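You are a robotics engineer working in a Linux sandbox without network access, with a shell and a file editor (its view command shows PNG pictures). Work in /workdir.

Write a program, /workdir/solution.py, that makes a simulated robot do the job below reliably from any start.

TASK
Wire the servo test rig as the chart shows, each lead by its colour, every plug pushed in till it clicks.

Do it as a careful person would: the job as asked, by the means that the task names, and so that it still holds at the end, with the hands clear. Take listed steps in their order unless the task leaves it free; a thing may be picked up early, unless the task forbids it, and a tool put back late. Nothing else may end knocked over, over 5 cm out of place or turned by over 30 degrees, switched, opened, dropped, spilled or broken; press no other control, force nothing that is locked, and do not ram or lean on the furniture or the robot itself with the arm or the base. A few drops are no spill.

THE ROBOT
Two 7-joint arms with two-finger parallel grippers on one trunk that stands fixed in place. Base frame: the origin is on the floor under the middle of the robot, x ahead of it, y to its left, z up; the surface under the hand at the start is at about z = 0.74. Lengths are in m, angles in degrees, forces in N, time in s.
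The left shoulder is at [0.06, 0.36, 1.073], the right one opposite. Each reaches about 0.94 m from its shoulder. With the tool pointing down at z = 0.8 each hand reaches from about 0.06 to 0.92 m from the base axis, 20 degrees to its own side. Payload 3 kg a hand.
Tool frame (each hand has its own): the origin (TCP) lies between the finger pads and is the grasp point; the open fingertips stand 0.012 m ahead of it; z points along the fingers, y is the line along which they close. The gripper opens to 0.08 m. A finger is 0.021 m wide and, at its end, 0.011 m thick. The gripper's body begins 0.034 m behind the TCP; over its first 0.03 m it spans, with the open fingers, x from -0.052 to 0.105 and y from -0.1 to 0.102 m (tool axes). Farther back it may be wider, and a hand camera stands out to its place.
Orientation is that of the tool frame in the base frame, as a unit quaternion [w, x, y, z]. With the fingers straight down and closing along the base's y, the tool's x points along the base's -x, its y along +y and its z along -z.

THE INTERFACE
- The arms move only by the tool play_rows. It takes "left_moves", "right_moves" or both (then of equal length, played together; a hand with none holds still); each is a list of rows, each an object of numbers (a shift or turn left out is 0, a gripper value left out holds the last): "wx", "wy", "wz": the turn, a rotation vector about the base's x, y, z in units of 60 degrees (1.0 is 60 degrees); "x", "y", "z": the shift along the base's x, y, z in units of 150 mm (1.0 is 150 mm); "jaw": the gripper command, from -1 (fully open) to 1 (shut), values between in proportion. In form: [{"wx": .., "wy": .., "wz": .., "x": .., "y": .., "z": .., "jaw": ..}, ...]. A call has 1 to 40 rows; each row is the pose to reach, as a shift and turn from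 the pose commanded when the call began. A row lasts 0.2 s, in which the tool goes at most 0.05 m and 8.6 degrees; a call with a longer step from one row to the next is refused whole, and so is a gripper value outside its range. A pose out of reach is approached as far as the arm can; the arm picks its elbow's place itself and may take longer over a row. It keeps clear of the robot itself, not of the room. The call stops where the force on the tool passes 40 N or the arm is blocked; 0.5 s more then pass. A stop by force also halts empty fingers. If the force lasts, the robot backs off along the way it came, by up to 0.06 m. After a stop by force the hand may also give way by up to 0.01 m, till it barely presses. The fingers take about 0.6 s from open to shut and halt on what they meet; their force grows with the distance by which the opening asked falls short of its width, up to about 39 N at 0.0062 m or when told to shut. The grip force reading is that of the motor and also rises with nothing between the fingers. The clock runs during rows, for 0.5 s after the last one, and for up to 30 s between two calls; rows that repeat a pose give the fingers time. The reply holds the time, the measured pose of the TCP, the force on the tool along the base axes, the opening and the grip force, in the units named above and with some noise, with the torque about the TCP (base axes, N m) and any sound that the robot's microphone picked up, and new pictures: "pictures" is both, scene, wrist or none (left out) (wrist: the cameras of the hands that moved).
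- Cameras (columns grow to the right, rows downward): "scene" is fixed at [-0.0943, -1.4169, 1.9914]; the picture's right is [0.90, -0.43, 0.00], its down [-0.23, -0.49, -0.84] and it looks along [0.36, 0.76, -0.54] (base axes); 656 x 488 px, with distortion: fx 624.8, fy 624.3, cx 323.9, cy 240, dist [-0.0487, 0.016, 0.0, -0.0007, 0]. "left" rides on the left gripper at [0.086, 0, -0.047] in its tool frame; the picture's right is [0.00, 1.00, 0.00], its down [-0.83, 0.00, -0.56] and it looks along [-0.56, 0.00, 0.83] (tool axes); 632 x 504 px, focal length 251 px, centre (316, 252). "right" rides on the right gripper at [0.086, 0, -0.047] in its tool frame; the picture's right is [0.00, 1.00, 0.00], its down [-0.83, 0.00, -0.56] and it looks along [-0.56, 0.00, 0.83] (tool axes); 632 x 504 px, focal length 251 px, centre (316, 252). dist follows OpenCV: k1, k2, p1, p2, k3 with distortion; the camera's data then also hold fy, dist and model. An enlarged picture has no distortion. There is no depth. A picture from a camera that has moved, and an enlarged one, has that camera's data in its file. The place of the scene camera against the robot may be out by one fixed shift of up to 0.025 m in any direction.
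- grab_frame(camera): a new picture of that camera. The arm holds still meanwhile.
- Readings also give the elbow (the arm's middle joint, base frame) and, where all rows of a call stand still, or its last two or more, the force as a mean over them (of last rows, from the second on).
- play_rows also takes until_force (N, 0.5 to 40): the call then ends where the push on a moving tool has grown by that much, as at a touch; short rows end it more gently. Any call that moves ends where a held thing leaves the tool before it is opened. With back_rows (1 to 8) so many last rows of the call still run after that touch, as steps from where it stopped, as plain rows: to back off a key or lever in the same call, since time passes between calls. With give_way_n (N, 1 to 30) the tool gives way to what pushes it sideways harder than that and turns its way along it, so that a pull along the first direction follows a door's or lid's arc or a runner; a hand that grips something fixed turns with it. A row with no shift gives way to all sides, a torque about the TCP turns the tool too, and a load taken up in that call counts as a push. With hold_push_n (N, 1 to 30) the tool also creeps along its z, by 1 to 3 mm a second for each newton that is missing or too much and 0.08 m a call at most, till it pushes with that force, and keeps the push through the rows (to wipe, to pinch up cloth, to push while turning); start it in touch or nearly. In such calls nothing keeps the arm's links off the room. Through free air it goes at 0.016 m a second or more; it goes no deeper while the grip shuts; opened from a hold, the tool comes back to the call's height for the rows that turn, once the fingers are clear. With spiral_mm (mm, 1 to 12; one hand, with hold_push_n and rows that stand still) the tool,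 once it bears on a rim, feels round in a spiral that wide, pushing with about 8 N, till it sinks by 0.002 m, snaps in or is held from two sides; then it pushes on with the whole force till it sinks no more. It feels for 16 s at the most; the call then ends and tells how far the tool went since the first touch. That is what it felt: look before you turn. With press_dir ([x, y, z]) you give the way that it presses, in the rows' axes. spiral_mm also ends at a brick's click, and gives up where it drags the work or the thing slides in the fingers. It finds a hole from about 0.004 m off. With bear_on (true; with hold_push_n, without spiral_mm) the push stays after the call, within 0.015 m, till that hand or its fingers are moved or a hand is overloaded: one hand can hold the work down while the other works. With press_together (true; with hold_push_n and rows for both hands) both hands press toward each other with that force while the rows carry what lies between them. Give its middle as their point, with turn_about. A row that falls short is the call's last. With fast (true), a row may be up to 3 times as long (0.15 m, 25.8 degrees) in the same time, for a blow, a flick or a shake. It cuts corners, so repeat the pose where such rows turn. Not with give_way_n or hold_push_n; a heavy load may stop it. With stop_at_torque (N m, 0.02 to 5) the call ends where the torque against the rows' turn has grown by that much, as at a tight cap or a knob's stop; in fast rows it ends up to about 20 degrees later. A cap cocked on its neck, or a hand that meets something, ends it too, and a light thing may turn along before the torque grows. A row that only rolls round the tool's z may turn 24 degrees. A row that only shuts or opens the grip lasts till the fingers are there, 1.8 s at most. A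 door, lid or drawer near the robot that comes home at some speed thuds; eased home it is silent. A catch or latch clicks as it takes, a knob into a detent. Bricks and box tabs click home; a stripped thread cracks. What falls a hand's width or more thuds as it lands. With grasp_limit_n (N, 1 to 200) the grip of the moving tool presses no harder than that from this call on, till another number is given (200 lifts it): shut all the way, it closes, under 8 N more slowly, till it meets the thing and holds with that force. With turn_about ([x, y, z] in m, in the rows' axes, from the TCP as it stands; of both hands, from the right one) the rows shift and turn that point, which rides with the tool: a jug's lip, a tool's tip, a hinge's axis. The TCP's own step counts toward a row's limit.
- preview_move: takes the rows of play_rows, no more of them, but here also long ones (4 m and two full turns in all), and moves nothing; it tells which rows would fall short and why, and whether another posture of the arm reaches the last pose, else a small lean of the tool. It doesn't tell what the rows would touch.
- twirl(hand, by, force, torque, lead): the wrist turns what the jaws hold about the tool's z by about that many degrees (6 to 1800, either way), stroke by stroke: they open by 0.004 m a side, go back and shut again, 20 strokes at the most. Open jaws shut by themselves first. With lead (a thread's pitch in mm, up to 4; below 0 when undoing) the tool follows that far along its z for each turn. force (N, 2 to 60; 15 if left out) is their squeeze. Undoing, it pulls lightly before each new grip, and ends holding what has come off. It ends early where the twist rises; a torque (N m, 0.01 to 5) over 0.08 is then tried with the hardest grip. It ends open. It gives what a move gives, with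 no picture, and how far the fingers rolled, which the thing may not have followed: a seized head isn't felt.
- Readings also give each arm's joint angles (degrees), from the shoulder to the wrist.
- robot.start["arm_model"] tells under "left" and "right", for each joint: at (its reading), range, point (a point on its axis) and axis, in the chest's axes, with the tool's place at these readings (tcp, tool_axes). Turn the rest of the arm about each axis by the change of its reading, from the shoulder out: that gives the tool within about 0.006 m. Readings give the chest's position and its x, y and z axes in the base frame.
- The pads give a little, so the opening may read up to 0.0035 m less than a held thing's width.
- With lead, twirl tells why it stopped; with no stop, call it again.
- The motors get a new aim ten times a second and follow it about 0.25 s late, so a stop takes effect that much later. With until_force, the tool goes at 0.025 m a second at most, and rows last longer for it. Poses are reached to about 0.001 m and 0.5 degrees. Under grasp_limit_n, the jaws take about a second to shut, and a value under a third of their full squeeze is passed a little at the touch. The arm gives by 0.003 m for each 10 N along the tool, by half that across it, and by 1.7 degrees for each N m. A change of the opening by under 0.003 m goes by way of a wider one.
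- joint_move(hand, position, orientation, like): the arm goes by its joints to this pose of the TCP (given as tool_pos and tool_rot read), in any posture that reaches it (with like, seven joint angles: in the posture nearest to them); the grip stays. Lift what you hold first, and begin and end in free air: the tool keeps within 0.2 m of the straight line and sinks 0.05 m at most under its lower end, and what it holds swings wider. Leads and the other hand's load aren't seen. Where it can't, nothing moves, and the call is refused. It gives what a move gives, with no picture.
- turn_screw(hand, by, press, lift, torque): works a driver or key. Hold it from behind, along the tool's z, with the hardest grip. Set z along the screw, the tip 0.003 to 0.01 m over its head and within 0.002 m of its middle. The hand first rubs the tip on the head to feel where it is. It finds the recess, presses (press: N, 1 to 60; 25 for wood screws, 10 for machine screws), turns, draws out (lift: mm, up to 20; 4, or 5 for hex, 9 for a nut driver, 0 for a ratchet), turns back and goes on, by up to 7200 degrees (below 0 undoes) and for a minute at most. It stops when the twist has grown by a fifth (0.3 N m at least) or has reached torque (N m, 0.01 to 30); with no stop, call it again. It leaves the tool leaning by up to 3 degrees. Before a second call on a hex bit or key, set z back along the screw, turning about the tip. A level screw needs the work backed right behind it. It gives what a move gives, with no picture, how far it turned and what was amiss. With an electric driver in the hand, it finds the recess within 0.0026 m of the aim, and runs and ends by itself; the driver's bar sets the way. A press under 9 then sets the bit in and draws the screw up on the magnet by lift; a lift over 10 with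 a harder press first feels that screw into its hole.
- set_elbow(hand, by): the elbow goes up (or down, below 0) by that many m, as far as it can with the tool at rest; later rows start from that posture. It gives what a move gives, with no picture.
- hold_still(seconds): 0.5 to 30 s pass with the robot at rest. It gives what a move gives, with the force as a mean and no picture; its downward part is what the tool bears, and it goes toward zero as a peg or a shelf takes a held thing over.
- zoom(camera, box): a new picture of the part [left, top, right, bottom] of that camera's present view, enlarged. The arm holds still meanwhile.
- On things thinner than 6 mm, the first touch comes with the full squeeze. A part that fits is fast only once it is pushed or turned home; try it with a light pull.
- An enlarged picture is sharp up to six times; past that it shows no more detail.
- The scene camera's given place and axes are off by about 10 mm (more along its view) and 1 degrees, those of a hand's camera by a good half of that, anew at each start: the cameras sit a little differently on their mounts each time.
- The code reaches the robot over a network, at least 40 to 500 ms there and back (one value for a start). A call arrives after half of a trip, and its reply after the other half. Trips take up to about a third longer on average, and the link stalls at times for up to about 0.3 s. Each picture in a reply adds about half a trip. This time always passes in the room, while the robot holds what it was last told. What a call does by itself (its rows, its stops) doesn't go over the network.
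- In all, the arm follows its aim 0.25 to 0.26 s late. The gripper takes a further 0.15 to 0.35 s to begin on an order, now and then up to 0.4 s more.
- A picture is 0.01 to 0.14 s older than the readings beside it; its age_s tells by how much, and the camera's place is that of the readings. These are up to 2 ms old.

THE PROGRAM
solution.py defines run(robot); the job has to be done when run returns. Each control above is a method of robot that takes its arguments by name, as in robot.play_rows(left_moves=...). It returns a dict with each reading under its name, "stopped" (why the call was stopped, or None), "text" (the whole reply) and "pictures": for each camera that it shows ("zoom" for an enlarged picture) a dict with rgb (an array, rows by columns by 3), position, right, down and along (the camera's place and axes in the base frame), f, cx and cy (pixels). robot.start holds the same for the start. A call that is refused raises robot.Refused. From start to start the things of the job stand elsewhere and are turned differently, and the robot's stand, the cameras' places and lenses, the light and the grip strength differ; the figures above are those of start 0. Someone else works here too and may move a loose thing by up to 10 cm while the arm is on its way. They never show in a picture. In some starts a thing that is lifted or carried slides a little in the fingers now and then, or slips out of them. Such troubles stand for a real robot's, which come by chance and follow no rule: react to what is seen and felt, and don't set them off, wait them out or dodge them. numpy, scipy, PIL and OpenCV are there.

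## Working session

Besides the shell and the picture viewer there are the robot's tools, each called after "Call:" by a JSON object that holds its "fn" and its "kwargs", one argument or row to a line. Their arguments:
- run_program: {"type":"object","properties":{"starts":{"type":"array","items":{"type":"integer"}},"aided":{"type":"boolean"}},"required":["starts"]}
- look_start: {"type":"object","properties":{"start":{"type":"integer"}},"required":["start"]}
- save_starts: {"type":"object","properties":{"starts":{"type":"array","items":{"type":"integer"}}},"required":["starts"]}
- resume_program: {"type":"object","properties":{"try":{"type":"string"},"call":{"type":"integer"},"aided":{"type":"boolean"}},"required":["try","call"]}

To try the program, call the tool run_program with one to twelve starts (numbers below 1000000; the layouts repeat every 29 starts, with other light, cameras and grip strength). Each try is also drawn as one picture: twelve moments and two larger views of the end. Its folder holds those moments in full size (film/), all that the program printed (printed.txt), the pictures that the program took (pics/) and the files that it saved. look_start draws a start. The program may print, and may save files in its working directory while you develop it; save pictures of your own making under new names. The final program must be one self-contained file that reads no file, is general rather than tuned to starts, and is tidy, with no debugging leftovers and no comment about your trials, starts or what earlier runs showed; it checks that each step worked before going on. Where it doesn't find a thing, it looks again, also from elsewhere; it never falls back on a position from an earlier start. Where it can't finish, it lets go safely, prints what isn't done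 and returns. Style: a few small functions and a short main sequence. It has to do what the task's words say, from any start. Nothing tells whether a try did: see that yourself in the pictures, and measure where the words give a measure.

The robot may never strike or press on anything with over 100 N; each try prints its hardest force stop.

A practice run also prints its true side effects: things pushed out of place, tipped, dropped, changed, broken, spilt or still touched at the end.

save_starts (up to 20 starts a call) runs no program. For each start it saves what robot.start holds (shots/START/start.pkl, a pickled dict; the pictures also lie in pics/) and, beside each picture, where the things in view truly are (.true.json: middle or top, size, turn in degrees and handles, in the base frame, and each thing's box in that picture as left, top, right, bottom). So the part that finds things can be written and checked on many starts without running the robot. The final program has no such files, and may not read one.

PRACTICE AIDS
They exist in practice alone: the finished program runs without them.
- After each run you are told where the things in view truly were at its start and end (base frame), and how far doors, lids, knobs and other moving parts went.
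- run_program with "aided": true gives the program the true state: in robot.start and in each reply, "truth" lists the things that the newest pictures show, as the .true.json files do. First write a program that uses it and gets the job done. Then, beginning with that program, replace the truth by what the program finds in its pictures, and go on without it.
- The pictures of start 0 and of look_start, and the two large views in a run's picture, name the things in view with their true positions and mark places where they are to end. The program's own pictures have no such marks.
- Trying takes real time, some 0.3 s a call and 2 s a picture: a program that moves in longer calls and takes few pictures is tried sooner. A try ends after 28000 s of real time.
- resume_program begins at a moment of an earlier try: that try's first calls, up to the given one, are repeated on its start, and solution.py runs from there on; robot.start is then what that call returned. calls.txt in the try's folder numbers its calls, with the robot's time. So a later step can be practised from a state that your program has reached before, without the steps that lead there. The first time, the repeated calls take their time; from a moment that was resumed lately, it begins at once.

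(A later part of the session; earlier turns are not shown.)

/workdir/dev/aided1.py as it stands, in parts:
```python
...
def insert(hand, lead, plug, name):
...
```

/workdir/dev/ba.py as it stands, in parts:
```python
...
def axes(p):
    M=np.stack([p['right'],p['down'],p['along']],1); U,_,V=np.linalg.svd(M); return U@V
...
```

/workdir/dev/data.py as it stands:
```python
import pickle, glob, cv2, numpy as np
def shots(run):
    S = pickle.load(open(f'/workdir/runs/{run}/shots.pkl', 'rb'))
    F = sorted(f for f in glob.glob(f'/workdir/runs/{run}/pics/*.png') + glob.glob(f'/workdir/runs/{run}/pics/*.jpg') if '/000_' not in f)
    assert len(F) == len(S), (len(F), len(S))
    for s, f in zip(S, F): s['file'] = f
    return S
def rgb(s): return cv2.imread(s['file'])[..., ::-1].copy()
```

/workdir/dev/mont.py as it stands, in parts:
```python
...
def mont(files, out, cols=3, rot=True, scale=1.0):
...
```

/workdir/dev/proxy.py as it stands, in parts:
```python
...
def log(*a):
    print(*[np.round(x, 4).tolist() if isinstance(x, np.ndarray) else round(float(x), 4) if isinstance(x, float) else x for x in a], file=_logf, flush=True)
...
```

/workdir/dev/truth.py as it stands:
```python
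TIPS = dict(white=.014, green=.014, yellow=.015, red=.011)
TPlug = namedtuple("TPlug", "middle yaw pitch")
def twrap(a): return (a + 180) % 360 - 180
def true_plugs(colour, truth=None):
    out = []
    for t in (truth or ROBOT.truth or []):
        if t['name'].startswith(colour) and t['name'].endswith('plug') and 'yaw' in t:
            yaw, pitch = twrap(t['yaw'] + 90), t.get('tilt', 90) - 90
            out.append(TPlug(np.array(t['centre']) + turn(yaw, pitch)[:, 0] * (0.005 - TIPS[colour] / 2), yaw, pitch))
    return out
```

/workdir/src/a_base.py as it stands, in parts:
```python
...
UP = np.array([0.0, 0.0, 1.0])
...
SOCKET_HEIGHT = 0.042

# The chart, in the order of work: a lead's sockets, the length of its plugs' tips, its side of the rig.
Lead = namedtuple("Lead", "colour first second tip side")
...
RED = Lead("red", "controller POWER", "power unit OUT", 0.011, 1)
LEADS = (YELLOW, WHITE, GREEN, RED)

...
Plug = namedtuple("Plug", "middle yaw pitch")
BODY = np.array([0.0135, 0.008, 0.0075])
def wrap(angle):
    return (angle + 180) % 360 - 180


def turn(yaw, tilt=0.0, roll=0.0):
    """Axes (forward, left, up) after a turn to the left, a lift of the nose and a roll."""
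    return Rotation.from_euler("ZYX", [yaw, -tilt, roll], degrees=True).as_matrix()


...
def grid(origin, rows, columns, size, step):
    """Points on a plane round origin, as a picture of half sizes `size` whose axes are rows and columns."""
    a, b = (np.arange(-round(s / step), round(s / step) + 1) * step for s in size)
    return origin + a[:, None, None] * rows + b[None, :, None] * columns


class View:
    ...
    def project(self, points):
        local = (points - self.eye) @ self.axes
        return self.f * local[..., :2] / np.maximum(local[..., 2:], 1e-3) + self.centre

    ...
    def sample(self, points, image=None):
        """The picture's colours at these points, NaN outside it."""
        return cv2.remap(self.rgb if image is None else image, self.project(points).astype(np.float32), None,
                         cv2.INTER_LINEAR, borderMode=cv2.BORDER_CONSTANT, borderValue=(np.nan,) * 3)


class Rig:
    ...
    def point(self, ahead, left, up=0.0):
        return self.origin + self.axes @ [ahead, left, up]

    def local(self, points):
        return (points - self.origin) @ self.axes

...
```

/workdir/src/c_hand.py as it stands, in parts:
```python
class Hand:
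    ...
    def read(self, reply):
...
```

```bash
cd /workdir; cut -c1-230 runs/010_start12/log.txt | grep -v "^rig" | head -70; echo; grep -B3 -A3 '!!' runs/010_start17/log.txt | cut -c1-260; tail -qn1 runs/010_*/log.txt
```

```text
find 45 green 2 w653,-32,28 w686,-74,28 g678,-199,-34 g637,-233,-35 y691,77,-14 y675,27,-17 r624,109,-14 r606,60,-15(z748,p-1)
   pick 50 right green [0.6783, -0.1339, 0.747] -34.0 yaw -34.0 ok True [-0.0002, -0.0, 0.0027] width 0.0146
find 60 green 2 w621,-41,17 w644,-87,18 g485,-164,29(z751,p3) g559,-186,-29 y691,77,-14 y675,27,-17 r624,109,-14 r606,60,-15(z748,p-1)
   pick 65 right green [0.5593, -0.121, 0.747] -29.0 yaw -29.0 ok True [-0.0004, 0.0004, 0.0028] width 0.0146
find 75 white 2 w580,-100,65 w625,-119,65 g461,-351,-55(z749,p0) g498,-412,-81 y691,77,-14 y675,27,-17 r624,109,-14 r606,60,-15(z748,p-1)
   pick 80 right white [0.6252, -0.0538, 0.747] 65.0 yaw 65.0 ok True [0.0008, -0.0004, 0.0034] width 0.0145
find 91 red 2 w562,-131,39 w586,-343,-37 g455,-364,-30(z748,p0) g497,-403,-66 y691,77,-14 y675,27,-17 r624,109,-14 r606,60,-15(z748,p-1)
   pick 96 left red [0.6055, 0.1251, 0.748] -15.0 yaw -15.0 ok True [0.0001, -0.0001, 0.0025] width 0.0145
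find 106 red 2 w562,-131,39 w586,-343,-37 g455,-364,-30(z748,p0) g497,-403,-66 y691,77,-14 y675,27,-17 r597,122,-49 r479,92,-78
   pick 111 left red [0.5967, 0.1874, 0.747] -49.0 yaw -49.0 ok True [0.0001, -0.0005, 0.0034] width 0.0146
find 121 yellow 2 w562,-131,39 w586,-343,-37 g455,-364,-30(z748,p0) g497,-403,-66 y691,77,-14 y675,27,-17 r498,363,56 r479,94,-54
   pick 126 left yellow [0.6906, 0.1416, 0.747] -14.0 yaw -14.0 ok True [0.0007, -0.0006, 0.003] width 0.015
find 138 yellow 2 w562,-131,39 w586,-343,-37 g455,-364,-30(z748,p0) g497,-403,-66 y585,271,70 y670,34,-29 r498,363,56 r479,94,-55
   pick 143 left yellow [0.6698, 0.0992, 0.747] -29.0 yaw -29.0 ok True [0.0, 0.0, -0.0001] width 0.015
   held 147 left [0.0041, 0.0, -0.007] tilt 15.1303 0.015
   push 150 controller STOP True [-0.0012, 0.0001, 0.0005] 0.015
find 157 yellow 1 w562,-131,39 w586,-343,-37 g455,-364,-30(z748,p0) g497,-403,-66 y592,244,90 r498,363,56 r479,94,-55
   pick 162 left yellow [0.592, 0.3085, 0.747] 90.0 yaw 90.0 ok True [-0.0007, -0.0004, -0.0007] width 0.015
   held 166 left [0.0051, 0.0, -0.0063] tilt 14.1305 0.015
   push 172 emergency stop OUT True [-0.0006, -0.0001, 0.0011] 0.0149
WIRE yellow []
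find 182 white 2 w562,-131,39 w586,-343,-37 g455,-364,-30(z748,p0) g497,-403,-66 r498,363,56 r479,94,-55
   pick 187 right white [0.5624, -0.0663, 0.747] 39.0 yaw 39.0 ok True [-0.0004, -0.0, -0.0007] width 0.0151
   held 191 right [0.0049, 0.0, -0.007] tilt 14.13 0.0151
   push 194 wrist servo IN True [-0.0006, 0.0001, 0.0004] 0.015
find 201 white 1 w592,-342,-78 g492,-326,-74(z748,p0) g505,-370,-99 r498,363,56 r479,94,-55
   pick 206 right white [0.5916, -0.277, 0.747] -78.0 yaw -78.0 ok True [-0.0008, -0.0007, -0.0007] width 0.015
   held 210 right [0.0044, 0.0, -0.0068] tilt 14.9016 0.015
   push 215 base servo OUT True [-0.0009, 0.0, 0.0006] 0.015
WIRE white []
find 224 green 2 g526,-308,-97(z748,p0) g522,-353,-122 r498,363,56 r479,94,-55
   pick 229 right green [0.5262, -0.243, 0.748] -97.0 yaw -97.0 ok False [0.0006, 0.0014, 0.0018] width 0.0147
   held 233 right [0.0047, 0.0, -0.0101] tilt 14.9018 0.0147
   push 239 controller BUS True [-0.0017, 0.0006, 0.0008] 0.0147
find 246 green 1 g539,-281,55(z748,p0) r498,363,56 r479,94,-55
   pick 251 right green [0.5389, -0.2156, 0.748] 55.0 yaw 55.0 ok True [0.0008, -0.0007, -0.0001] width 0.0152
   held 255 right [-0.0034, 0.0, -0.0108] tilt -35.0968 0.0152
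   ! 256 ['right hand out of reach, approached as far as the arm can: row 5 (row 5: the arm is stretched; short by 0.01 m and 4.0 degrees)']
   !! 256 stopped in row 5 (right hand): the force on the tool passed its limit at 40 N (the readings are from after the stop); the commanded pose is now the me
find 267 green 1 g627,-233,-17 r498,363,56 r479,94,-55
   pick 272 right green [0.6271, -0.1684, 0.747] -17.0 yaw -17.0 ok True [0.0009, 0.0019, 0.0024] width 0.0147
   held 276 right [-0.0053, 0.0, -0.0113] tilt -34.7553 0.0147
   ! 277 ['right hand out of reach, approached as far as the arm can: row 5 (row 5: the arm is stretched; short by 0.011 m and 4.0 degrees)']
   !! 277 stopped in row 5 (right hand): the force on the tool passed its limit at 40 N (the readings are from after the stop); the commanded pose is now the me
find 287 green 1 g626,-231,-20 r498,363,56 r479,94,-55
   pick 292 right green [0.6261, -0.1663, 0.747] -20.0 yaw -20.0 ok False [0.001, 0.0004, 0.0028] width 0.0146
   held 296 right [-0.006, 0.0, -0.0115] tilt -35.87 0.0146
   ! 297 ['right hand out of reach, approached as far as the arm can: row 5 (row 5: the arm is stretched; short by 0.012 m and 5.0 degrees)']
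   !! 297 stopped in row 5 (right hand): the force on the tool passed its limit at 40 N (the readings are from after the stop); the commanded pose is now the me
find 307 green 1 g627,-230,-22 r498,363,56 r479,94,-55
   pick 312 right green [0.6271, -0.1653, 0.747] -22.0 yaw -22.0 ok False [-0.0003, 0.0008, 0.003] width 0.015
   held 316 right [-0.0049, 0.0, -0.0119] tilt -34.7556 0.0148
   ! 317 ['right hand out of reach, approached as far as the arm can: row 5 (row 5: the arm is stretched; short by 0.011 m and 4.0 degrees)']
   !! 317 stopped in row 5 (right hand): the force on the tool passed its limit at 40 N (the readings are from after the stop); the commanded pose is now the me
find 327 green 1 g627,-231,-22 r498,363,56 r479,94,-55
   pick 332 right green [0.6271, -0.1663, 0.747] -22.0 yaw -22.0 ok False [-0.0001, 0.0013, 0.0027] width 0.015
   held 336 right [-0.0053, 0.0, -0.0118] tilt -34.7558 0.0149
   ! 337 ['right hand out of reach, approached as far as the arm can: row 5 (row 5: the arm is stretched; short by 0.01 m and 4.0 degrees)']
   !! 337 stopped in row 5 (right hand): the force on the tool passed its limit at 40 N (the readings are from after the stop); the commanded pose is now the me
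WIRE green ['base servo IN']
find 349 red 2 g627,-231,-21 r498,363,56 r479,94,-55
   pick 354 left red [0.4787, 0.1594, 0.747] -55.0 yaw -55.0 ok True [-0.0002, 0.0002, -0.0004] width 0.0149
   held 358 left [0.0049, 0.0, -0.0071] tilt 14.2436 0.0149
   push 364 controller POWER True [-0.0016, -0.0001, 0.0004] 0.0148
find 371 red 1 g627,-231,-21 r534,171,107
   pick 376 left red [0.5341, 0.2355, 0.747] 107.0 yaw 107.0 ok True [0.0005, 0.0001, -0.0005] width 0.0148
   held 380 left [0.0053, 0.0, -0.0072] tilt 14.7871 0.0149
   push 385 power unit OUT True [-0.0008, -0.0004, -0.0002] 0.0148
WIRE red []
real time 855 calls 392 pictures 89 elbow 0.3937

   held 238 right [0.0034, 0.0, -0.0076] tilt 15.6741 0.0151
   push 244 controller BUS True [-0.0009, 0.0004, 0.0001] 0.0151
find 251 green 1 g529,-219,-109 r495,362,55 r482,100,-53
   !! 255 stopped in row 2 (right hand): the force on the tool passed its limit at 40 N (the readings are from after the stop); the commanded pose is now the me
   pick 256 right green [0.5287, -0.2041, 0.747] -109.0 yaw -109.0 ok False [0.0006, -0.0001, -0.0005] width 0.0149
   held 260 right [0.0055, 0.0, -0.0066] tilt 15.0158 0.0149
   push 264 base servo IN True [-0.0004, 0.0005, 0.0002] 0.0148
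real time 611 calls 312 pictures 74 elbow 0.4119
real time 855 calls 392 pictures 89 elbow 0.3937
real time 697 calls 313 pictures 74 elbow 0.3854
real time 690 calls 317 pictures 74 elbow 0.4449
real time 645 calls 316 pictures 74 elbow 0.4206
real time 648 calls 316 pictures 74 elbow 0.3769
real time 671 calls 313 pictures 74 elbow 0.4117
real time 649 calls 317 pictures 74 elbow 0.4504
real time 625 calls 310 pictures 74 elbow 0.3721
real time 647 calls 316 pictures 74 elbow 0.4526
```

```bash
cd /workdir && sed -e 's/ F \[/ F[/' runs/010_start17/moves.txt | awk '$1>=251 && $1<=257' | cut -c1-170; python3 - <<'E'
import sys; sys.path.insert(0,'/workdir/dev')
from data import *; from mont import mont
S=shots('010_start12'); T=shots('010_start17')
def near(S,n): return min(S,key=lambda s:abs(s['n']-n))
L=[near(S,n) for n in (60,75,224,246,248,255)]+[near(T,n) for n in (251,253)]
print([(s['n'],s['who'][1]) for s in L])
print([t for t in L[4]['truth']+L[5]['truth'] if t['name']=='green bus plug'])
mont([s['file'] for s in L],'/workdir/pics/m.png',4,True,0.75)
E
```

```text
252 358.3 r [0.5338, -0.1815, 0.824] F[0.7, -0.4, 0.1] w 0.0338 j [74, 34, -49, 128, 22, 42, 119] 
254 359.9 r [0.5303, -0.2013, 0.78] F[0.5, -0.8, 1.1] w 0.0338 j [74, 42, -48, 128, 33, 39, 110] 
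255 361.7 r [0.5307, -0.2, 0.7545] F[1.2, 0.1, 0.7] w 0.0338 j [71, 45, -45, 126, 36, 37, 109] stopped in row 2 (right hand): the force on the tool passed its limit at 40
256 363.0 r [0.5307, -0.2, 0.7545] F[0.2, -0.2, 0.0] w 0.0149 j [71, 45, -45, 126, 36, 37, 109] 
257 364.3 r [0.5324, -0.1983, 0.7814] F[0.6, 0.4, -0.1] w 0.0149 j [76, 44, -50, 127, 36, 41, 108] 
[(60, 'find_plugs'), (75, 'find_plugs'), (224, 'find_plugs'), (246, 'find_plugs'), (248, 'pick'), (255, 'plug_in'), (251, 'find_plugs'), (253, 'pick')]
[{'name': 'green bus plug', 'centre': [0.752, 0.017, 0.783], 'size': [0.016, 0.015, 0.051], 'yaw': -90.0, 'tilt': 89, 'foot_top_z': [0.774, 0.791]}, {'name': 'green bus plug', 'centre': [0.54, -0.214, 0.748], 'size': [0.016, 0.015, 0.051], 'yaw': -35.0, 'tilt': 90, 'foot_top_z': [0.74, 0.755]}, {'name': 'green bus plug', 'centre': [0.752, 0.017, 0.782], 'size': [0.016, 0.015, 0.051], 'yaw': -90.0, 'tilt': 89, 'foot_top_z': [0.774, 0.791]}, {'name': 'green bus plug', 'centre': [0.668, -0.163, 0.796], 'size': [0.016, 0.015, 0.051], 'yaw': -89.0, 'tilt': 115, 'foot_top_z': [0.778, 0.814]}]
```

View /workdir/pics/m.png

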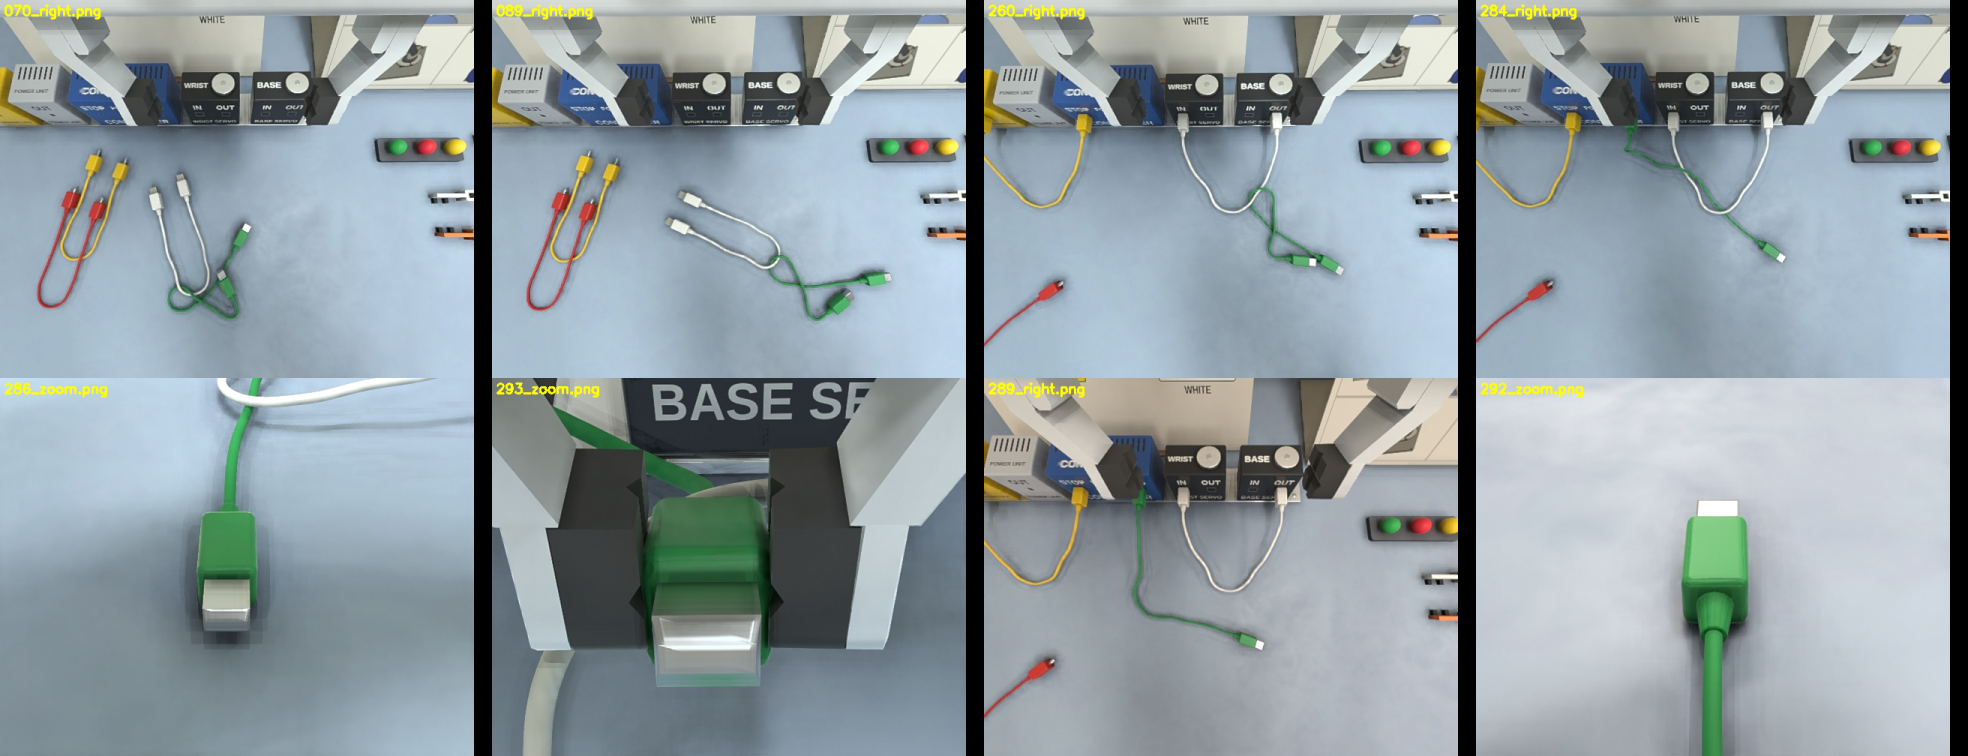

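```bash
cd /workdir && grep -h '!\|gone\|no grip\|False' runs/010_start{1,5,9,13,15,16,25,26}/log.txt | cut -c1-200; grep -h "^rig" runs/010_*/log.txt | tr '\n' ';' | cut -c1-900; cat >> dev/data.py <<'E'
import os
def load(*parts):
    g = {}
    exec(''.join(open(f'/workdir/{p}').read() + '\n' for p in parts), g)
    return g
def view(g, s, mount=None):
    p = dict(s, rgb=rgb(s))
    return g['View'](p, s['pos'], s['mount'] if mount is None else mount)
def runs(prefix): return sorted(os.path.basename(d) for d in glob.glob(f'/workdir/runs/{prefix}_start*'))
E
cat > dev/t3.py <<'E'
import sys; sys.path.insert(0,'/workdir/dev')
from data import *; import time
g=load('src/a_base.py','src/b_rig.py'); M={}
for run in runs('010'):
    S=shots(run)
    for side in ('left','right'):
        C=[s for s in S if s['who'][1]=='calibrate' and s['side']==side]
        true=C[1]['rig']; rig0=g['spot_rig'](view(g,C[0]))
        if rig0 is None: print(run,side,'no spot'); rig0=g['Rig'](true+[.008,.008,0,0])
        line=f"{run[9:]:>3}{side[0]} spot {np.round((rig0.pose-true)[:2]*1e3)}"; res=[]
        for name,sel in (('wide',C[1::2]),('zoom',C[2::2]),('all',C[1:])):
            t=time.time(); V=[view(g,s) for s in sel]; f=g['fit_rig'](V,rig0); n=len(g['fit_rig'].found)
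            if f is None: line+=f' | {name} FAIL {n}'; continue
            res.append(f[1]); line+=f" | {name[0]} n{n} {np.round((f[0].pose-true)*[1e3,1e3,1e3,1],1)} r{np.median(abs(g['fit_rig'].res)):.2f}"
            M[run,side]=f[1]
        print(line, np.round(res[-1][:3]*1e3,1) if res else '', flush=True)
pickle.dump(M,open('/workdir/dev/mounts.pkl','wb'))
E
python3 dev/t3.py
```

```text
   pick 126 left yellow [0.5503, 0.0839, 0.747] -48.0 yaw -48.0 ok False [-0.0005, 0.0004, 0.0121] width 0.0146
rig 0.115 [0.773, 0.121, 0.782, 0.0];rig 0.115 None;rig 0.065 [0.779, 0.065, 0.782, 0.0];rig 0.065 [0.767, 0.0685, 0.782, 0.0];rig 0.015 [0.773, 0.0095, 0.782, 0.0];rig 0.015 [0.764, 0.0275, 0.782, 0.0];rig 0.115 [0.765, 0.1135, 0.782, 0.0];rig 0.115 [0.771, 0.1265, 0.782, 0.0];rig 0.065 [0.769, 0.0595, 0.782, 0.0];rig 0.065 [0.766, 0.065, 0.782, 0.0];rig 0.015 [0.77, 0.0195, 0.782, 0.0];rig 0.015 [0.773, 0.0215, 0.782, 0.0];rig 0.065 [0.784, 0.073, 0.782, 0.0];rig 0.065 [0.769, 0.0635, 0.782, 0.0];rig 0.115 [0.7736, 0.116, 0.782, 0.0];rig 0.115 [0.777, 0.1155, 0.782, 0.0];rig 0.065 [0.77, 0.0625, 0.782, 0.0];rig 0.065 [0.77, 0.0735, 0.782, 0.0];rig 0.115 [0.783, 0.113, 0.782, 0.0];rig 0.115 [0.775, 0.129, 0.782, 0.0];
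  1l spot [8. 6.] | w n36 [-0.1 -0.  -1.3  0.2] r0.06 | z n27 [-0.2 -0.2 -1.4  0. ] r0.07 | a n63 [-0.1 -0.1 -1.3  0.2] r0.07 [ 3.1 -0.9  2.6]
010_start1 right no spot
  1r spot [8. 8.] | w n39 [-0.2  0.  -0.5 -0.2] r0.08 | z n27 [ 0.2  0.3 -0.3 -0.5] r0.06 | a n66 [-0.   0.3 -0.4 -0.4] r0.09 [2.2 1.4 7.8]
 12l spot [14.  0.] | w n36 [-0.6  0.2 -0.7  0.1] r0.09 | z n27 [-0.8 -0.1 -0.6 -0.1] r0.07 | a n63 [-0.7  0.  -0.6 -0. ] r0.08 [ 1.  -4.5  3.2]
 12r spot [2. 4.] | w n45 [-0.4 -0.2 -0.1  0.2] r0.08 | z n30 [-0.8 -0.  -0.1  0.1] r0.07 | a n75 [-0.6  0.  -0.1  0.2] r0.10 [ 5.2 -3.6 -4.5]
 13l spot [ 8. -6.] | w n36 [-0.5  0.5 -0.1  0.1] r0.08 | z n27 [-0.4  0.4 -0.1  0.2] r0.05 | a n63 [-0.5  0.5 -0.1  0.1] r0.07 [ 1.8 -1.1 -0. ]
 13r spot [-1. 13.] | w n42 [-0.   0.5 -0.7  0. ] r0.11 | z n26 [ 0.6  0.  -0.6 -0.4] r0.08 | a n68 [ 0.   0.3 -0.7 -0. ] r0.11 [-6.6 -2.8  5.7]
 15l spot [ 0. -2.] | w n35 [-0.1  0.5 -0.1 -0.1] r0.08 | z n26 [-0.   0.6 -0.3 -0. ] r0.06 | a n61 [-0.1  0.5 -0.2 -0.1] r0.07 [-4.9  0.8 -0.4]
 15r spot [ 6. 11.] | w n43 [-0.2  0.1 -0.8 -0. ] r0.09 | z n28 [ 0.3 -0.1 -0.7 -0.2] r0.05 | a n71 [-0.1 -0.  -0.7 -0. ] r0.09 [-4.2  3.2  9.1]
 16l spot [ 4. -5.] | w n36 [-0.2  0.3 -1.5  0. ] r0.15 | z n27 [-0.3 -0.1 -0.7 -0.2] r0.07 | a n63 [-0.3 -0.2 -0.7 -0.1] r0.09 [ 5.1  3.7 -5.4]
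 16r spot [1. 0.] | w n45 [-0.3  0.3  0.  -0.1] r0.12 | z n29 [ 0.5  0.1 -0.3 -0.4] r0.07 | a n74 [ 0.1  0.2 -0.1 -0.2] r0.10 [ 0.9  3.9 -7.4]
 17l spot [5. 5.] | w n35 [-0.3  0.5 -0.3  0.1] r0.06 | z n27 [0.1 0.5 0.4 0.4] r0.07 | a n62 [-0.1  0.5 -0.1  0.3] r0.07 [-2.8 -8.1  1. ]
 17r spot [8. 7.] | w n43 [-0.3  0.2 -0.4  0. ] r0.09 | z n28 [ 0.1  0.3 -0.3 -0.3] r0.06 | a n71 [-0.1  0.3 -0.4 -0.1] r0.11 [-3.6  0.1  4.7]
 25l spot [19.  8.] | w n38 [-0.2 -0.4 -0.4 -0.1] r0.11 | z n27 [ 0.1 -0.2  0.3  0.1] r0.05 | a n65 [-0.2 -0.2 -0.4 -0.1] r0.11 [ 8.2 -8.2  0.5]
 25r spot [ 4. -2.] | w n45 [-0.3  0.2  0.   0.2] r0.09 | z n29 [ 0.  -0.  -0.9 -0.2] r0.07 | a n74 [-0.4  0.2 -0.7  0. ] r0.10 [ 5.4  2.  -7.4]
 26l spot [9. 1.] | w n38 [-0.2  0.6 -0.9  0. ] r0.05 | z n27 [ 0.2  0.6 -0.8  0. ] r0.03 | a n65 [-0.   0.5 -0.9  0. ] r0.05 [ 5.2  1.8 -4.9]
 26r spot [12.  1.] | w n43 [ 0.3 -0.2 -0.5  0.1] r0.12 | z n31 [-0.1 -0.2 -0.4 -0. ] r0.12 | a n74 [-0.6 -0.1  0.1  0.3] r0.16 [  5.6   4.7 -10.1]
  5l spot [ 5. -3.] | w n36 [-0.2 -0.  -0.  -0. ] r0.07 | z n26 [-0.3 -0.3 -0.1 -0.3] r0.06 | a n62 [-0.2 -0.1 -0.  -0. ] r0.09 [0.7 0.7 1.8]
  5r spot [5. 9.] | w n45 [-0.8  0.  -0.   0.3] r0.09 | z n30 [-0.3  0.  -0.2  0.1] r0.05 | a n75 [-0.7  0.  -0.1  0.2] r0.09 [ 3.7 -4.2 -5.9]
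  9l spot [18. -2.] | w n32 [-0.7  0.3 -0.4 -0.5] r0.09 | z n25 [-0.6  0.3 -0.9 -0.5] r0.07 | a n57 [-0.6  0.3 -0.6 -0.5] r0.09 [ 2.5  6.8 10.7]
  9r spot [10. 14.] | w n42 [-0.3  0.5 -0.1  0.2] r0.07 | z n26 [ 0.2  0.7 -0.4  0. ] r0.05 | a n70 [-0.3  0.5 -0.2  0.2] r0.10 [-3.9  0.3  1.7]
```

```bash
cd /workdir && cat > dev/t4.py <<'E'
import sys; sys.path.insert(0,'/workdir/dev')
from data import *
g=load('src/a_base.py','src/b_rig.py','dev/truth.py'); M=pickle.load(open('/workdir/dev/mounts.pkl','rb'))
R={}
def chroma(c): c=np.log(c+8.); return np.stack([c[...,0]-c[...,2], c[...,1]-(c[...,0]+c[...,2])/2, c.mean(-1)],-1)
for run in runs('010'):
    S=shots(run); tabs=[]
    for s in S:
        kind=s['who'][1]
        if kind not in('find_plugs','pick','plug_in'): continue
        v=view(g,s,M[run,s['side']]); rig=g['Rig'](s['rig'])
        if kind=='find_plugs':
            pts=g['grid'](rig.point(-.17,s['pos'][1]-rig.origin[1],-.042),rig.axes[:,0],rig.axes[:,1],(.13,.25),.002)
            c=chroma(v.sample(pts)); tab=np.nanmedian(c,(0,1)); T=locals().setdefault('T',{}); T[s['side']]=tab; tabs.append(tab)
            d=(c-tab).reshape(-1,3); R.setdefault(('table',kind),[]).extend(np.nanpercentile(d,[2,90],axis=0))
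        tab=T.get(s['side'],tab)
        for col in g['TIPS']:
            for p in g['true_plugs'](col,s['truth']):
                if kind!='find_plugs' and np.linalg.norm(p.middle-v.tcp)>(.09 if kind=='pick' else .03): continue
                if kind=='find_plugs' and p.middle[2]>.77: continue
                A=g['turn'](p.yaw,p.pitch)
                for face,off in (('top',[0,0,.0075]),('rear',[-.0135,.0058,.003])):
                    if face=='rear' and kind=='find_plugs': continue
                    c=v.sample((p.middle+A@off)[None,None])[0,0]
                    if np.isfinite(c).all(): R.setdefault((col,kind,face),[]).append(chroma(c)-tab)
        if kind!='find_plugs':
            c=chroma(v.rgb[:, :]); 
            if kind=='pick': R.setdefault(('table',kind),[]).extend(np.percentile((c[100:400:4,20:150:4]-tab).reshape(-1,3),[10,50,80],axis=0))
    print(run[9:], np.round(np.median(tabs,0),2), end='; ')
print()
for k in sorted(R): print(k,len(R[k]),'  '.join(str(np.round(np.percentile(np.array(R[k])[:,i],[3,50,97]),2)) for i in range(3)))
E
python3 dev/t4.py
```

```text
1 [-0.1  -0.01  4.98]; 12 [-0.19  0.01  5.17]; 13 [-0.2  -0.01  5.21]; 15 [-0.18 -0.01  4.98]; 16 [-0.09 -0.02  5.19]; 17 [-0.11  0.    5.  ]; 25 [-0.07  0.    5.12]; 26 [-0.18 -0.01  4.93]; 5 [-0.15 -0.01  5.17]; 9 [-0.03 -0.01  5.09]; 
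('green', 'find_plugs', 'top') 180 [-0.07 -0.02  0.04]  [0.45 0.55 0.63]  [-0.68 -0.35 -0.23]
('green', 'pick', 'rear') 44 [-0.29 -0.21  0.23]  [0.05 0.72 0.78]  [-1.19 -1.02 -0.04]
('green', 'pick', 'top') 44 [-0.1  -0.05  0.02]  [0.46 0.65 0.69]  [-0.8  -0.62 -0.11]
('green', 'plug_in', 'rear') 24 [-0.17 -0.12 -0.01]  [-0.    0.66  0.7 ]  [-0.95 -0.74 -0.31]
('green', 'plug_in', 'top') 23 [-0.08 -0.01  0.11]  [0.32 0.42 0.54]  [-0.98 -0.76 -0.6 ]
('red', 'find_plugs', 'top') 230 [0.89 1.34 1.39]  [-0.52 -0.49 -0.34]  [-0.72 -0.58 -0.25]
('red', 'pick', 'rear') 40 [1.17 1.26 1.43]  [-0.6  -0.54 -0.5 ]  [-1.35 -1.14 -0.92]
('red', 'pick', 'top') 40 [1.11 1.26 1.35]  [-0.5  -0.46 -0.36]  [-0.79 -0.64 -0.35]
('red', 'plug_in', 'rear') 20 [1.18 1.24 1.31]  [-0.53 -0.49 -0.47]  [-1.01 -0.9  -0.71]
('red', 'plug_in', 'top') 19 [0.62 0.74 0.86]  [-0.39 -0.28 -0.2 ]  [-0.86 -0.65 -0.5 ]
('table', 'find_plugs') 288 [-0.04 -0.    0.02]  [-0.16 -0.    0.01]  [-0.57 -0.11  0.15]
('table', 'pick') 432 [-0.05 -0.    0.08]  [-0.01  0.    0.53]  [-0.91 -0.03  0.27]
('white', 'find_plugs', 'top') 140 [0.13 0.21 0.23]  [0.01 0.02 0.03]  [0.07 0.28 0.39]
('white', 'pick', 'rear') 30 [0.16 0.18 0.22]  [0.01 0.01 0.03]  [-0.28 -0.12  0.07]
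('white', 'pick', 'top') 30 [0.08 0.22 0.26]  [-0.    0.02  0.02]  [0.04 0.22 0.46]
('white', 'plug_in', 'rear') 20 [0.19 0.2  0.23]  [0.01 0.01 0.02]  [-0.22  0.    0.2 ]
('white', 'plug_in', 'top') 20 [0.24 0.27 0.28]  [0.02 0.03 0.04]  [-0.33 -0.27 -0.09]
('yellow', 'find_plugs', 'top') 150 [1.   1.67 1.87]  [0.32 0.56 0.65]  [-0.39 -0.26  0.02]
('yellow', 'pick', 'rear') 30 [1.54 1.69 1.88]  [0.48 0.55 0.63]  [-0.91 -0.65 -0.55]
('yellow', 'pick', 'top') 30 [1.24 1.6  1.76]  [0.43 0.55 0.61]  [-0.49 -0.36 -0.02]
('yellow', 'plug_in', 'rear') 20 [1.56 1.62 1.66]  [0.48 0.52 0.55]  [-0.73 -0.51 -0.35]
('yellow', 'plug_in', 'top') 18 [0.76 1.09 1.44]  [0.13 0.27 0.41]  [-0.63 -0.52 -0.41]
```

```bash
cd /workdir && python3 - <<'E'
s=open('src/a_base.py').read()
a=s.index('# The chart, in the order'); b=s.index('LEADS = (')
s=s[:a]+'''# The chart: a lead's sockets, the length of its plugs' tips, its side of the rig and its tone against the bench.
Lead = namedtuple("Lead", "colour first second tip side hue darkest")
YELLOW = Lead("yellow", "controller STOP", "emergency stop OUT", 0.015, 1, (1.5, 0.48), -1.5)
WHITE = Lead("white", "wrist servo IN", "base servo OUT", 0.014, -1, (0.3, 0.03), -0.6)
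GREEN = Lead("green", "controller BUS", "base servo IN", 0.014, -1, (-0.07, 0.6), -1.8)
RED = Lead("red", "controller POWER", "power unit OUT", 0.011, 1, (1.2, -0.45), -1.8)
'''+s[b:]
open('src/a_base.py','w').write(s)
E
cat > src/d_see.py <<'E'
def tones(rgb):
    """Warmth, greenness and brightness of colours, in a form that shading leaves the first two alone."""
    red, green, blue = np.moveaxis(np.log(rgb + 8), -1, 0)
    return np.stack([red - blue, green - (red + blue) / 2, (red + green + blue) / 3], -1)


def bench_tone(view, rig):
    below = view.eye * [1, 1, 0] + rig.bench * UP
    return np.nanmedian(tones(view.sample(grid(below, *rig.axes.T[:2], (0.1, 0.2), 0.004))), (0, 1))


def colour_map(view, lead):
    """For each pixel, from 0 to 1, how surely it has the lead's colour."""
    tone, hue = tones(cv2.GaussianBlur(view.rgb, (0, 0), 0.7)) - view.bench_tone, np.array(lead.hue)
    along, across = tone[..., :2] @ hue / (hue @ hue), np.abs(tone[..., :2] @ [-hue[1], hue[0]])
    fits = (across < np.linalg.norm(hue) * (0.07 + 0.3 * along * np.linalg.norm(hue))) & (along < 1.6)
    return (np.clip((along - 0.2) / 0.3, 0, 1) * fits * (tone[..., 2] > lead.darkest)).astype(np.float32)


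def plug_parts(lead):
    """Corner points of a plug's body, boot, first bit of cable and tip, in its own axes."""
    signs = np.array([[x, y, z] for x in (-1, 1) for y in (-1, 1) for z in (-1, 1)])
    ring = np.array([[0, np.cos(a), np.sin(a)] for a in np.arange(12) * np.pi / 6])
    body = np.vstack([signs * (BODY - 0.002 + bulge) for bulge in np.r_[0.002 * np.eye(3), 0.0014 * (1 - np.eye(3))]])
    boot, cable = (np.vstack([ring * r - [BODY[0] + x, 0, 0] for x, r in ends])
                   for ends in (((0, 0.0043), (0.01, 0.0028)), ((0.01, 0.002), (0.02, 0.002))))
    return body, boot, cable, signs * [lead.tip / 2, 0.0065, 0.0045] + [BODY[0] + lead.tip / 2, 0, 0]


class Outline:
    """Compares a plug's silhouette with the lead's colour in the part of a picture round a point."""

    def __init__(self, view, lead, point, radius, colours=None):
        self.view, self.parts = view, plug_parts(lead)
        self.scale = view.f / ((point - view.eye) @ view.axes[:, 2])
        points = grid(point, *view.axes.T[:2], (radius, radius), radius / 36)
        seen = view.sample(points, colour_map(view, lead) if colours is None else colours)
        self.pixels, self.seen = view.project(points)[np.isfinite(seen)], seen[np.isfinite(seen)]
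        self.soft = radius / 20

    def outside(self, plug):
        """For each part, how far every sample lies outside its silhouette, in m."""
        for part in self.parts:
            corners = self.view.project(plug.middle + part @ turn(plug.yaw, plug.pitch).T)
            hull = corners[cv2.convexHull(corners.astype(np.float32), returnPoints=False).ravel()]
            normals = (np.roll(hull, -1, 0) - hull)[:, ::-1] * [1, -1]
            normals /= np.linalg.norm(normals, axis=1, keepdims=True) + 1e-9
            yield (self.pixels @ normals.T - np.sum(hull * normals, 1)).max(1) / self.scale

    def misses(self, plug):
        """The difference at each sample; the metal tip may show any colour."""
        body, boot, cable, tip = (np.clip(0.5 - away / self.soft, 0, 1) for away in self.outside(plug))
        drawn = np.max([body, boot, cable], 0)
        return drawn - self.seen * (1 - tip * (1 - drawn))

    def fit(self, pose, start, spread):
        """The best plug of the family pose(values), with the values held loosely to start."""
        values = least_squares(lambda v: np.r_[self.misses(pose(start + v * spread)), v], np.zeros(len(start)),
                               diff_step=None, method="lm", xtol=1e-3, ftol=1e-4, max_nfev=150).x
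        return pose(start + values * spread)

    def score(self, plug):
        """Near 1 where body and boot have the colour and what lies round the body has not."""
        body, boot, cable, tip = self.outside(plug)
        around = (body > 0.0015) & (body < 0.005) & (np.min([boot, cable, tip], 0) > 0.0015)
        filled, stem, spill = (self.seen[part].sum() / max(part.sum(), 5)
                               for part in (body < -0.001, (boot < -0.0005) & (body > 0), around))
        return min(filled, stem) - spill


def lying(rig, values):
    return Plug(np.array([*values[:2], rig.bench + BODY[2]]), wrap(values[2]), 0.0)


def loose_plugs(view, rig, lead):
    """The lead's plugs on the bench in a picture from above, the surest first."""
    points = grid(rig.point(-0.25, rig.local(view.eye)[1], BODY[2] - SOCKET_HEIGHT), *rig.axes.T[:2], (0.232, 0.4), 0.001)
    colours, found = colour_map(view, lead), []
    filled = cv2.GaussianBlur(np.nan_to_num(view.sample(points, colours)), (0, 0), 5)
    filled -= cv2.GaussianBlur(filled, (0, 0), 20)
    for _ in range(8):
        i, j = np.unravel_index(filled.argmax(), filled.shape)
        if filled[i, j] < 0.35:
            break
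        cv2.circle(filled, (int(j), int(i)), 15, 0, -1)
        outline = Outline(view, lead, points[i, j], 0.045, colours)
        cost = lambda plug: np.sum(outline.misses(plug) ** 2)
        yaw = min(range(0, 360, 20), key=lambda yaw: cost(lying(rig, [*points[i, j, :2], yaw])))
        plug = min((outline.fit(lambda values: lying(rig, values), np.r_[points[i, j, :2], yaw + flip], [0.01, 0.01, 30])
                    for flip in (0, 180)), key=cost)
        if all(np.linalg.norm(plug.middle - other.middle) > 0.012 for _, other in found):
            found.append((outline.score(plug), plug))
    loose_plugs.found = found
    return [plug for score, plug in sorted(found, key=lambda item: -item[0]) if score > 0.55]


def lying_plug(view, rig, lead, plug):
    """The plug's pose from a close picture, or None if it is no longer there."""
    for radius in (0.05, 0.034):
        outline = Outline(view, lead, plug.middle, radius)
        plug = outline.fit(lambda values: lying(rig, values), np.r_[plug.middle[:2], plug.yaw], [0.01, 0.01, 30])
    lying_plug.score = outline.score(plug)
    return plug if outline.score(plug) > 0.55 else None


def held_plug(view, rig, lead, pitch):
    """The pose of the plug between the fingers, or None."""
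    def pose(values):
        return Plug(view.tcp + turn(rig.yaw, pitch) @ values[:3], rig.yaw, values[3])

    values = np.array([0.0045, 0.0, -0.008, pitch])
    outline = Outline(view, lead, pose(values).middle, 0.02)
    plug = outline.fit(pose, values, [0.002, 0.002, 0.003, 5])
    held_plug.score = outline.score(plug)
    return plug if outline.score(plug) > 0.55 else None
E
cat > dev/t5.py <<'E'
import sys,time; sys.path.insert(0,'/workdir/dev')
from data import *
g=load('src/a_base.py','src/b_rig.py','src/d_see.py','dev/truth.py'); M=pickle.load(open('/workdir/dev/mounts.pkl','rb'))
what=sys.argv[1]; E={}
L={l.colour:l for l in g['LEADS']}
def w180(a): return (a+90)%180-90
t0=time.time()
for run in (sys.argv[2:] or runs('010')):
    S=shots(run); T={}
    for k,s in enumerate(S):
        kind=s['who'][1]
        if kind not in('find_plugs','pick','plug_in'): continue
        if kind!=what and (kind!='find_plugs' or s['side'] in T):
            if kind=='gaps' or s['side'] in T: continue
        v=view(g,s,M[run,s['side']]); rig=g['Rig'](s['rig'])
        if s['side'] not in T:
            f=[x for x in S if x['who'][1]=='find_plugs' and x['side']==s['side']][0]; T[s['side']]=g['bench_tone'](view(g,f,M[run,s['side']]),rig)
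        v.bench_tone=T[s['side']]
        if kind!=what: continue
        if kind=='find_plugs':
            for c in (('red','yellow') if rig.local(v.eye)[1]>0 else ('white','green')):
                tp=[p for p in g['true_plugs'](c,s['truth']) if p.middle[2]<.77]
                got=g['loose_plugs'](v,rig,L[c]); F=g['loose_plugs'].found
                for sc,p in F:
                    d=[np.linalg.norm((p.middle-q.middle)[:2]) for q in tp]
                    if d and min(d)<.008:
                        q=tp[np.argmin(d)]; E.setdefault(c,[]).append([sc,min(d)*1e3,abs(g['wrap'](p.yaw-q.yaw))])
                        if sc<.65 or abs(g['wrap'](p.yaw-q.yaw))>15: print(run,k,c,'weak',round(sc,2),round(p.yaw),q.yaw)
                    elif sc>.35: print(run,k,c,'FALSE',round(sc,2),np.round(rig.local(p.middle),3))
                for q in tp:
                    if not any(np.linalg.norm((p.middle-q.middle)[:2])<.008 for _,p in F): print(run,k,c,'MISSED',np.round(rig.local(q.middle),3))
        else:
            c,q=min(((c,p) for c in L for p in g['true_plugs'](c,s['truth'])),key=lambda t:np.linalg.norm((t[1].middle-v.tcp-(g['turn'](t[1].yaw)[:,0]*.02 if kind=='pick' else 0))[:2]))
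            if kind=='pick':
                rs=np.random.RandomState(k); st=g['Plug'](q.middle+np.r_[rs.randn(2)*.003,0],q.yaw+rs.randn()*8,0)
                p=g['lying_plug'](v,rig,L[c],st); sc=g['lying_plug'].score
                if p is None: print(run,k,c,'NONE',sc); continue
                e=np.r_[sc,((p.middle-q.middle)@g['turn'](q.yaw))[:2]*1e3,g['wrap'](p.yaw-q.yaw)]; E.setdefault(c,[]).append(e)
                if sc<.75 or abs(e[1:3]).max()>2 or abs(e[3])>5: print(run,k,c,np.round(e,2),q.middle[2])
            else:
                p=g['held_plug'](v,rig,L[c],-25); sc=g['held_plug'].score
                if p is None: print(run,k,c,'NONE',sc); continue
                e=np.r_[sc,((p.middle-q.middle)@g['turn'](0,-25))*1e3,p.pitch-q.pitch]; e=np.r_[e,e[3]+np.radians(e[4])*27]; E.setdefault(c,[]).append(e)
                if sc<.75 or abs(e[1:4]).max()>3 or abs(e[4])>4: print(run,k,c,np.round(e,2))
for c,e in E.items(): print(c,len(e),'mean',np.round(np.mean(e,0),2),'sd',np.round(np.std(e,0),2),'min',np.round(np.min(e,0),2),'max',np.round(np.max(e,0),2))
print(time.time()-t0)
E
export OMP_NUM_THREADS=1 OPENBLAS_NUM_THREADS=1; (python3 dev/t5.py find_plugs > /tmp/a.txt 2>&1 &  python3 dev/t5.py pick > /tmp/b.txt 2>&1; python3 dev/t5.py plug_in > /tmp/c.txt 2>&1; wait); tail -n 30 /tmp/a.txt /tmp/b.txt /tmp/c.txt
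```

```text
Still running in the background as job /tmp/bash_jobs.1000/dc2dcf4dc3e1 (pid 2489).
```

```bash
tail -n 25 /tmp/a.txt /tmp/b.txt /tmp/c.txt | cut -c1-250; top -bn1 | head -12 | tail -6
```

```text
==> /tmp/a.txt <==
010_start17 57 white FALSE 0.52 [-0.065 -0.487 -0.035]
010_start17 57 white FALSE 0.77 [ 0.002 -0.284 -0.035]
010_start17 61 white FALSE 0.6 [-0.064 -0.541 -0.035]
010_start17 61 white FALSE 0.83 [-0.003 -0.111 -0.035]
010_start17 61 white FALSE 0.5 [-0.065 -0.491 -0.035]
010_start17 61 white FALSE 0.62 [-0.065 -0.528 -0.035]
010_start17 61 green FALSE 0.76 [-0.008 -0.033 -0.035]
010_start17 66 yellow FALSE 0.46 [-0.     0.23  -0.035]
010_start17 66 yellow FALSE 0.86 [-0.003  0.038 -0.035]
010_start17 70 red FALSE 0.55 [-0.017 -0.018 -0.035]
010_start17 70 yellow FALSE 0.47 [ 0.     0.23  -0.035]
010_start17 70 yellow FALSE 0.86 [-0.002  0.038 -0.035]
010_start25 26 white FALSE 0.57 [-0.158 -0.087 -0.035]
010_start25 43 yellow FALSE 0.92 [ 0.001  0.035 -0.035]
010_start25 48 white FALSE 0.66 [-0.135 -0.561 -0.035]
010_start25 52 white FALSE 0.82 [-0.004 -0.111 -0.035]
010_start25 52 white FALSE 0.48 [-0.064 -0.54  -0.035]
010_start25 52 white FALSE 0.43 [-0.064 -0.492 -0.035]
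010_start25 57 white FALSE 0.8 [-0.004 -0.111 -0.035]
010_start25 57 white FALSE 0.49 [-0.064 -0.541 -0.035]
010_start25 57 white FALSE 0.44 [-0.065 -0.492 -0.035]
010_start25 61 white FALSE 0.49 [-0.065 -0.537 -0.035]
010_start25 61 white FALSE 0.87 [-0.003 -0.111 -0.035]
010_start25 61 white FALSE 0.44 [-0.064 -0.488 -0.035]
010_start25 61 white FALSE 0.8
==> /tmp/b.txt <==
010_start1 27 green [ 0.92 -2.09  0.99  0.08] 0.747
010_start1 35 red [ 0.97 -2.82  0.7   0.1 ] 0.747
010_start1 58 green [ 0.9  -2.32  0.22 -0.65] 0.747
010_start12 37 yellow [ 0.75 -2.15 -0.66 -0.64] 0.747
010_start12 62 green NONE -0.04096934539099081
010_start12 66 green NONE -0.05244617398367279
010_start12 70 green NONE -0.063241990946107
010_start12 74 green NONE -0.05838343215315309
010_start12 78 green NONE -0.05949143951517403
010_start15 27 green [ 1.   -2.11 -0.02 -0.2 ] 0.747
010_start17 31 white [ 1.   -2.08 -0.37 -0.31] 0.747
010_start17 53 white [ 0.7  -2.38  0.14  0.37] 0.747
010_start25 37 yellow [ 0.72 -1.1  -0.68  0.17] 0.747
010_start25 53 white [ 0.7  -5.01  0.42  0.32] 0.747
010_start25 58 green [ 0.97 -2.39  0.59  0.4 ] 0.747
010_start9 53 white [ 0.72 -1.35  0.54  0.69] 0.747
green 39 mean [ 0.95 -1.05  0.02 -0.01] sd [0.05 0.66 0.48 0.48] min [ 0.81 -2.39 -0.78 -1.01] max [1.   0.43 0.99 1.29]
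white 30 mean [ 0.97 -0.92  0.09  0.08] sd [0.09 1.05 0.49 0.4 ] min [ 0.7  -5.01 -0.8  -0.68] max [1.   1.09 1.31 0.72]
red 40 mean [ 0.99 -0.87  0.15 -0.05] sd [0.02 0.6  0.45 0.41] min [ 0.94 -2.82 -0.89 -1.  ] max [1.   0.21 0.94 0.78]
yellow 30 mean [ 0.83 -1.16 -0.17 -0.06] sd [0.06 0.53 0.42 0.39] min [ 0.72 -2.15 -0.82 -0.78] max [0.93 0.17 0.92 0.75]
27.208399295806885

==> /tmp/c.txt <==
010_start25 72 red NONE 0.18484096541853234
010_start26 41 yellow [ 0.97  3.61 -0.52 -1.85  3.89 -0.02]
010_start26 50 white [ 0.99  4.24 -1.27 -1.24  3.36  0.34]
010_start26 54 white [ 0.98  4.25 -1.02 -1.41  3.3   0.14]
010_start26 59 green [ 0.99  3.7  -0.89 -2.6   4.33 -0.56]
010_start26 63 green [ 1.    3.21 -0.67 -1.66  1.99 -0.72]
010_start26 68 red [ 0.99  4.35 -0.12 -2.3   5.27  0.18]
010_start5 45 yellow NONE -0.12834302625253444
010_start5 50 white [ 0.96  3.96 -0.83 -1.78  4.28  0.24]
010_start5 54 white [ 0.95  3.69 -0.67 -2.1   2.35 -0.99]
010_start5 59 green [ 1.    3.02 -0.67 -2.06  4.79  0.2 ]
010_start5 68 red [ 0.97  4.54 -0.66 -2.54  8.58  1.5 ]
010_start5 72 red NONE 0.19366956851491984
010_start9 41 yellow [ 0.93  1.39 -0.17  1.   13.06  7.15]
010_start9 45 yellow NONE -0.05117738572813624
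010_start9 50 white [ 0.95  5.98 -0.55 -3.01  5.96 -0.2 ]
010_start9 54 white [ 0.97  4.77  0.14 -1.51  3.64  0.2 ]
010_start9 59 green [ 0.88  2.07  0.74  1.24 13.48  7.6 ]
010_start9 68 red [ 0.94 -0.76  0.87  1.74 15.8   9.19]
010_start9 72 red NONE -0.03734457833426339
yellow 12 mean [ 0.94  2.13 -0.01 -1.09  3.19  0.41] sd [0.06 1.19 0.45 0.92 3.38 2.16] min [ 0.8   0.58 -0.52 -3.14  0.08 -1.23] max [ 0.98  4.74  1.29  1.   13.06  7.15]
white 17 mean [ 0.95  4.39 -0.2  -1.72  4.44  0.37] sd [0.09 0.99 0.69 0.46 1.72 0.84] min [ 0.6   2.93 -1.27 -3.01  2.27 -0.99] max [ 0.99  6.43  1.36 -1.09  8.31  2.02]
green 16 mean [ 0.95  2.5  -0.01 -1.47  3.36  0.11] sd [0.11 0.58 0.54 0.92 2.85 2.  ] min [ 0.6   1.61 -0.89 -2.6   0.71 -1.22] max [ 1.    3.7   0.81  1.24 13.48  7.6 ]
red 12 mean [ 0.93  2.15  0.03 -1.09  3.86  0.72] sd [0.12 1.43 0.51 1.17 4.29 2.69] min [ 0.59 -0.76 -0.79 -2.54 -0.01 -1.58] max [ 1.    4.54  0.87  1.74 15.8   9.19]
13.580314874649048
  PID USER      PR  NI    VIRT    RES    SHR S  %CPU  %MEM     TIME+ COMMAND
 2495 agent     20   0  513764 126180  54656 R  99.1   3.1   9:49.51 python3.13
  440 root      20   0   21688  15960   5544 S   5.0   0.4   0:31.89 python3.13
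    1 root      10 -10   68108  13572  10048 S   0.0   0.3   0:24.41 process_a+
    2 root      20   0       0      0      0 S   0.0   0.0   0:00.00 kthreadd
    3 root      20   0       0      0      0 S   0.0   0.0   0:00.00 pool_work+
```

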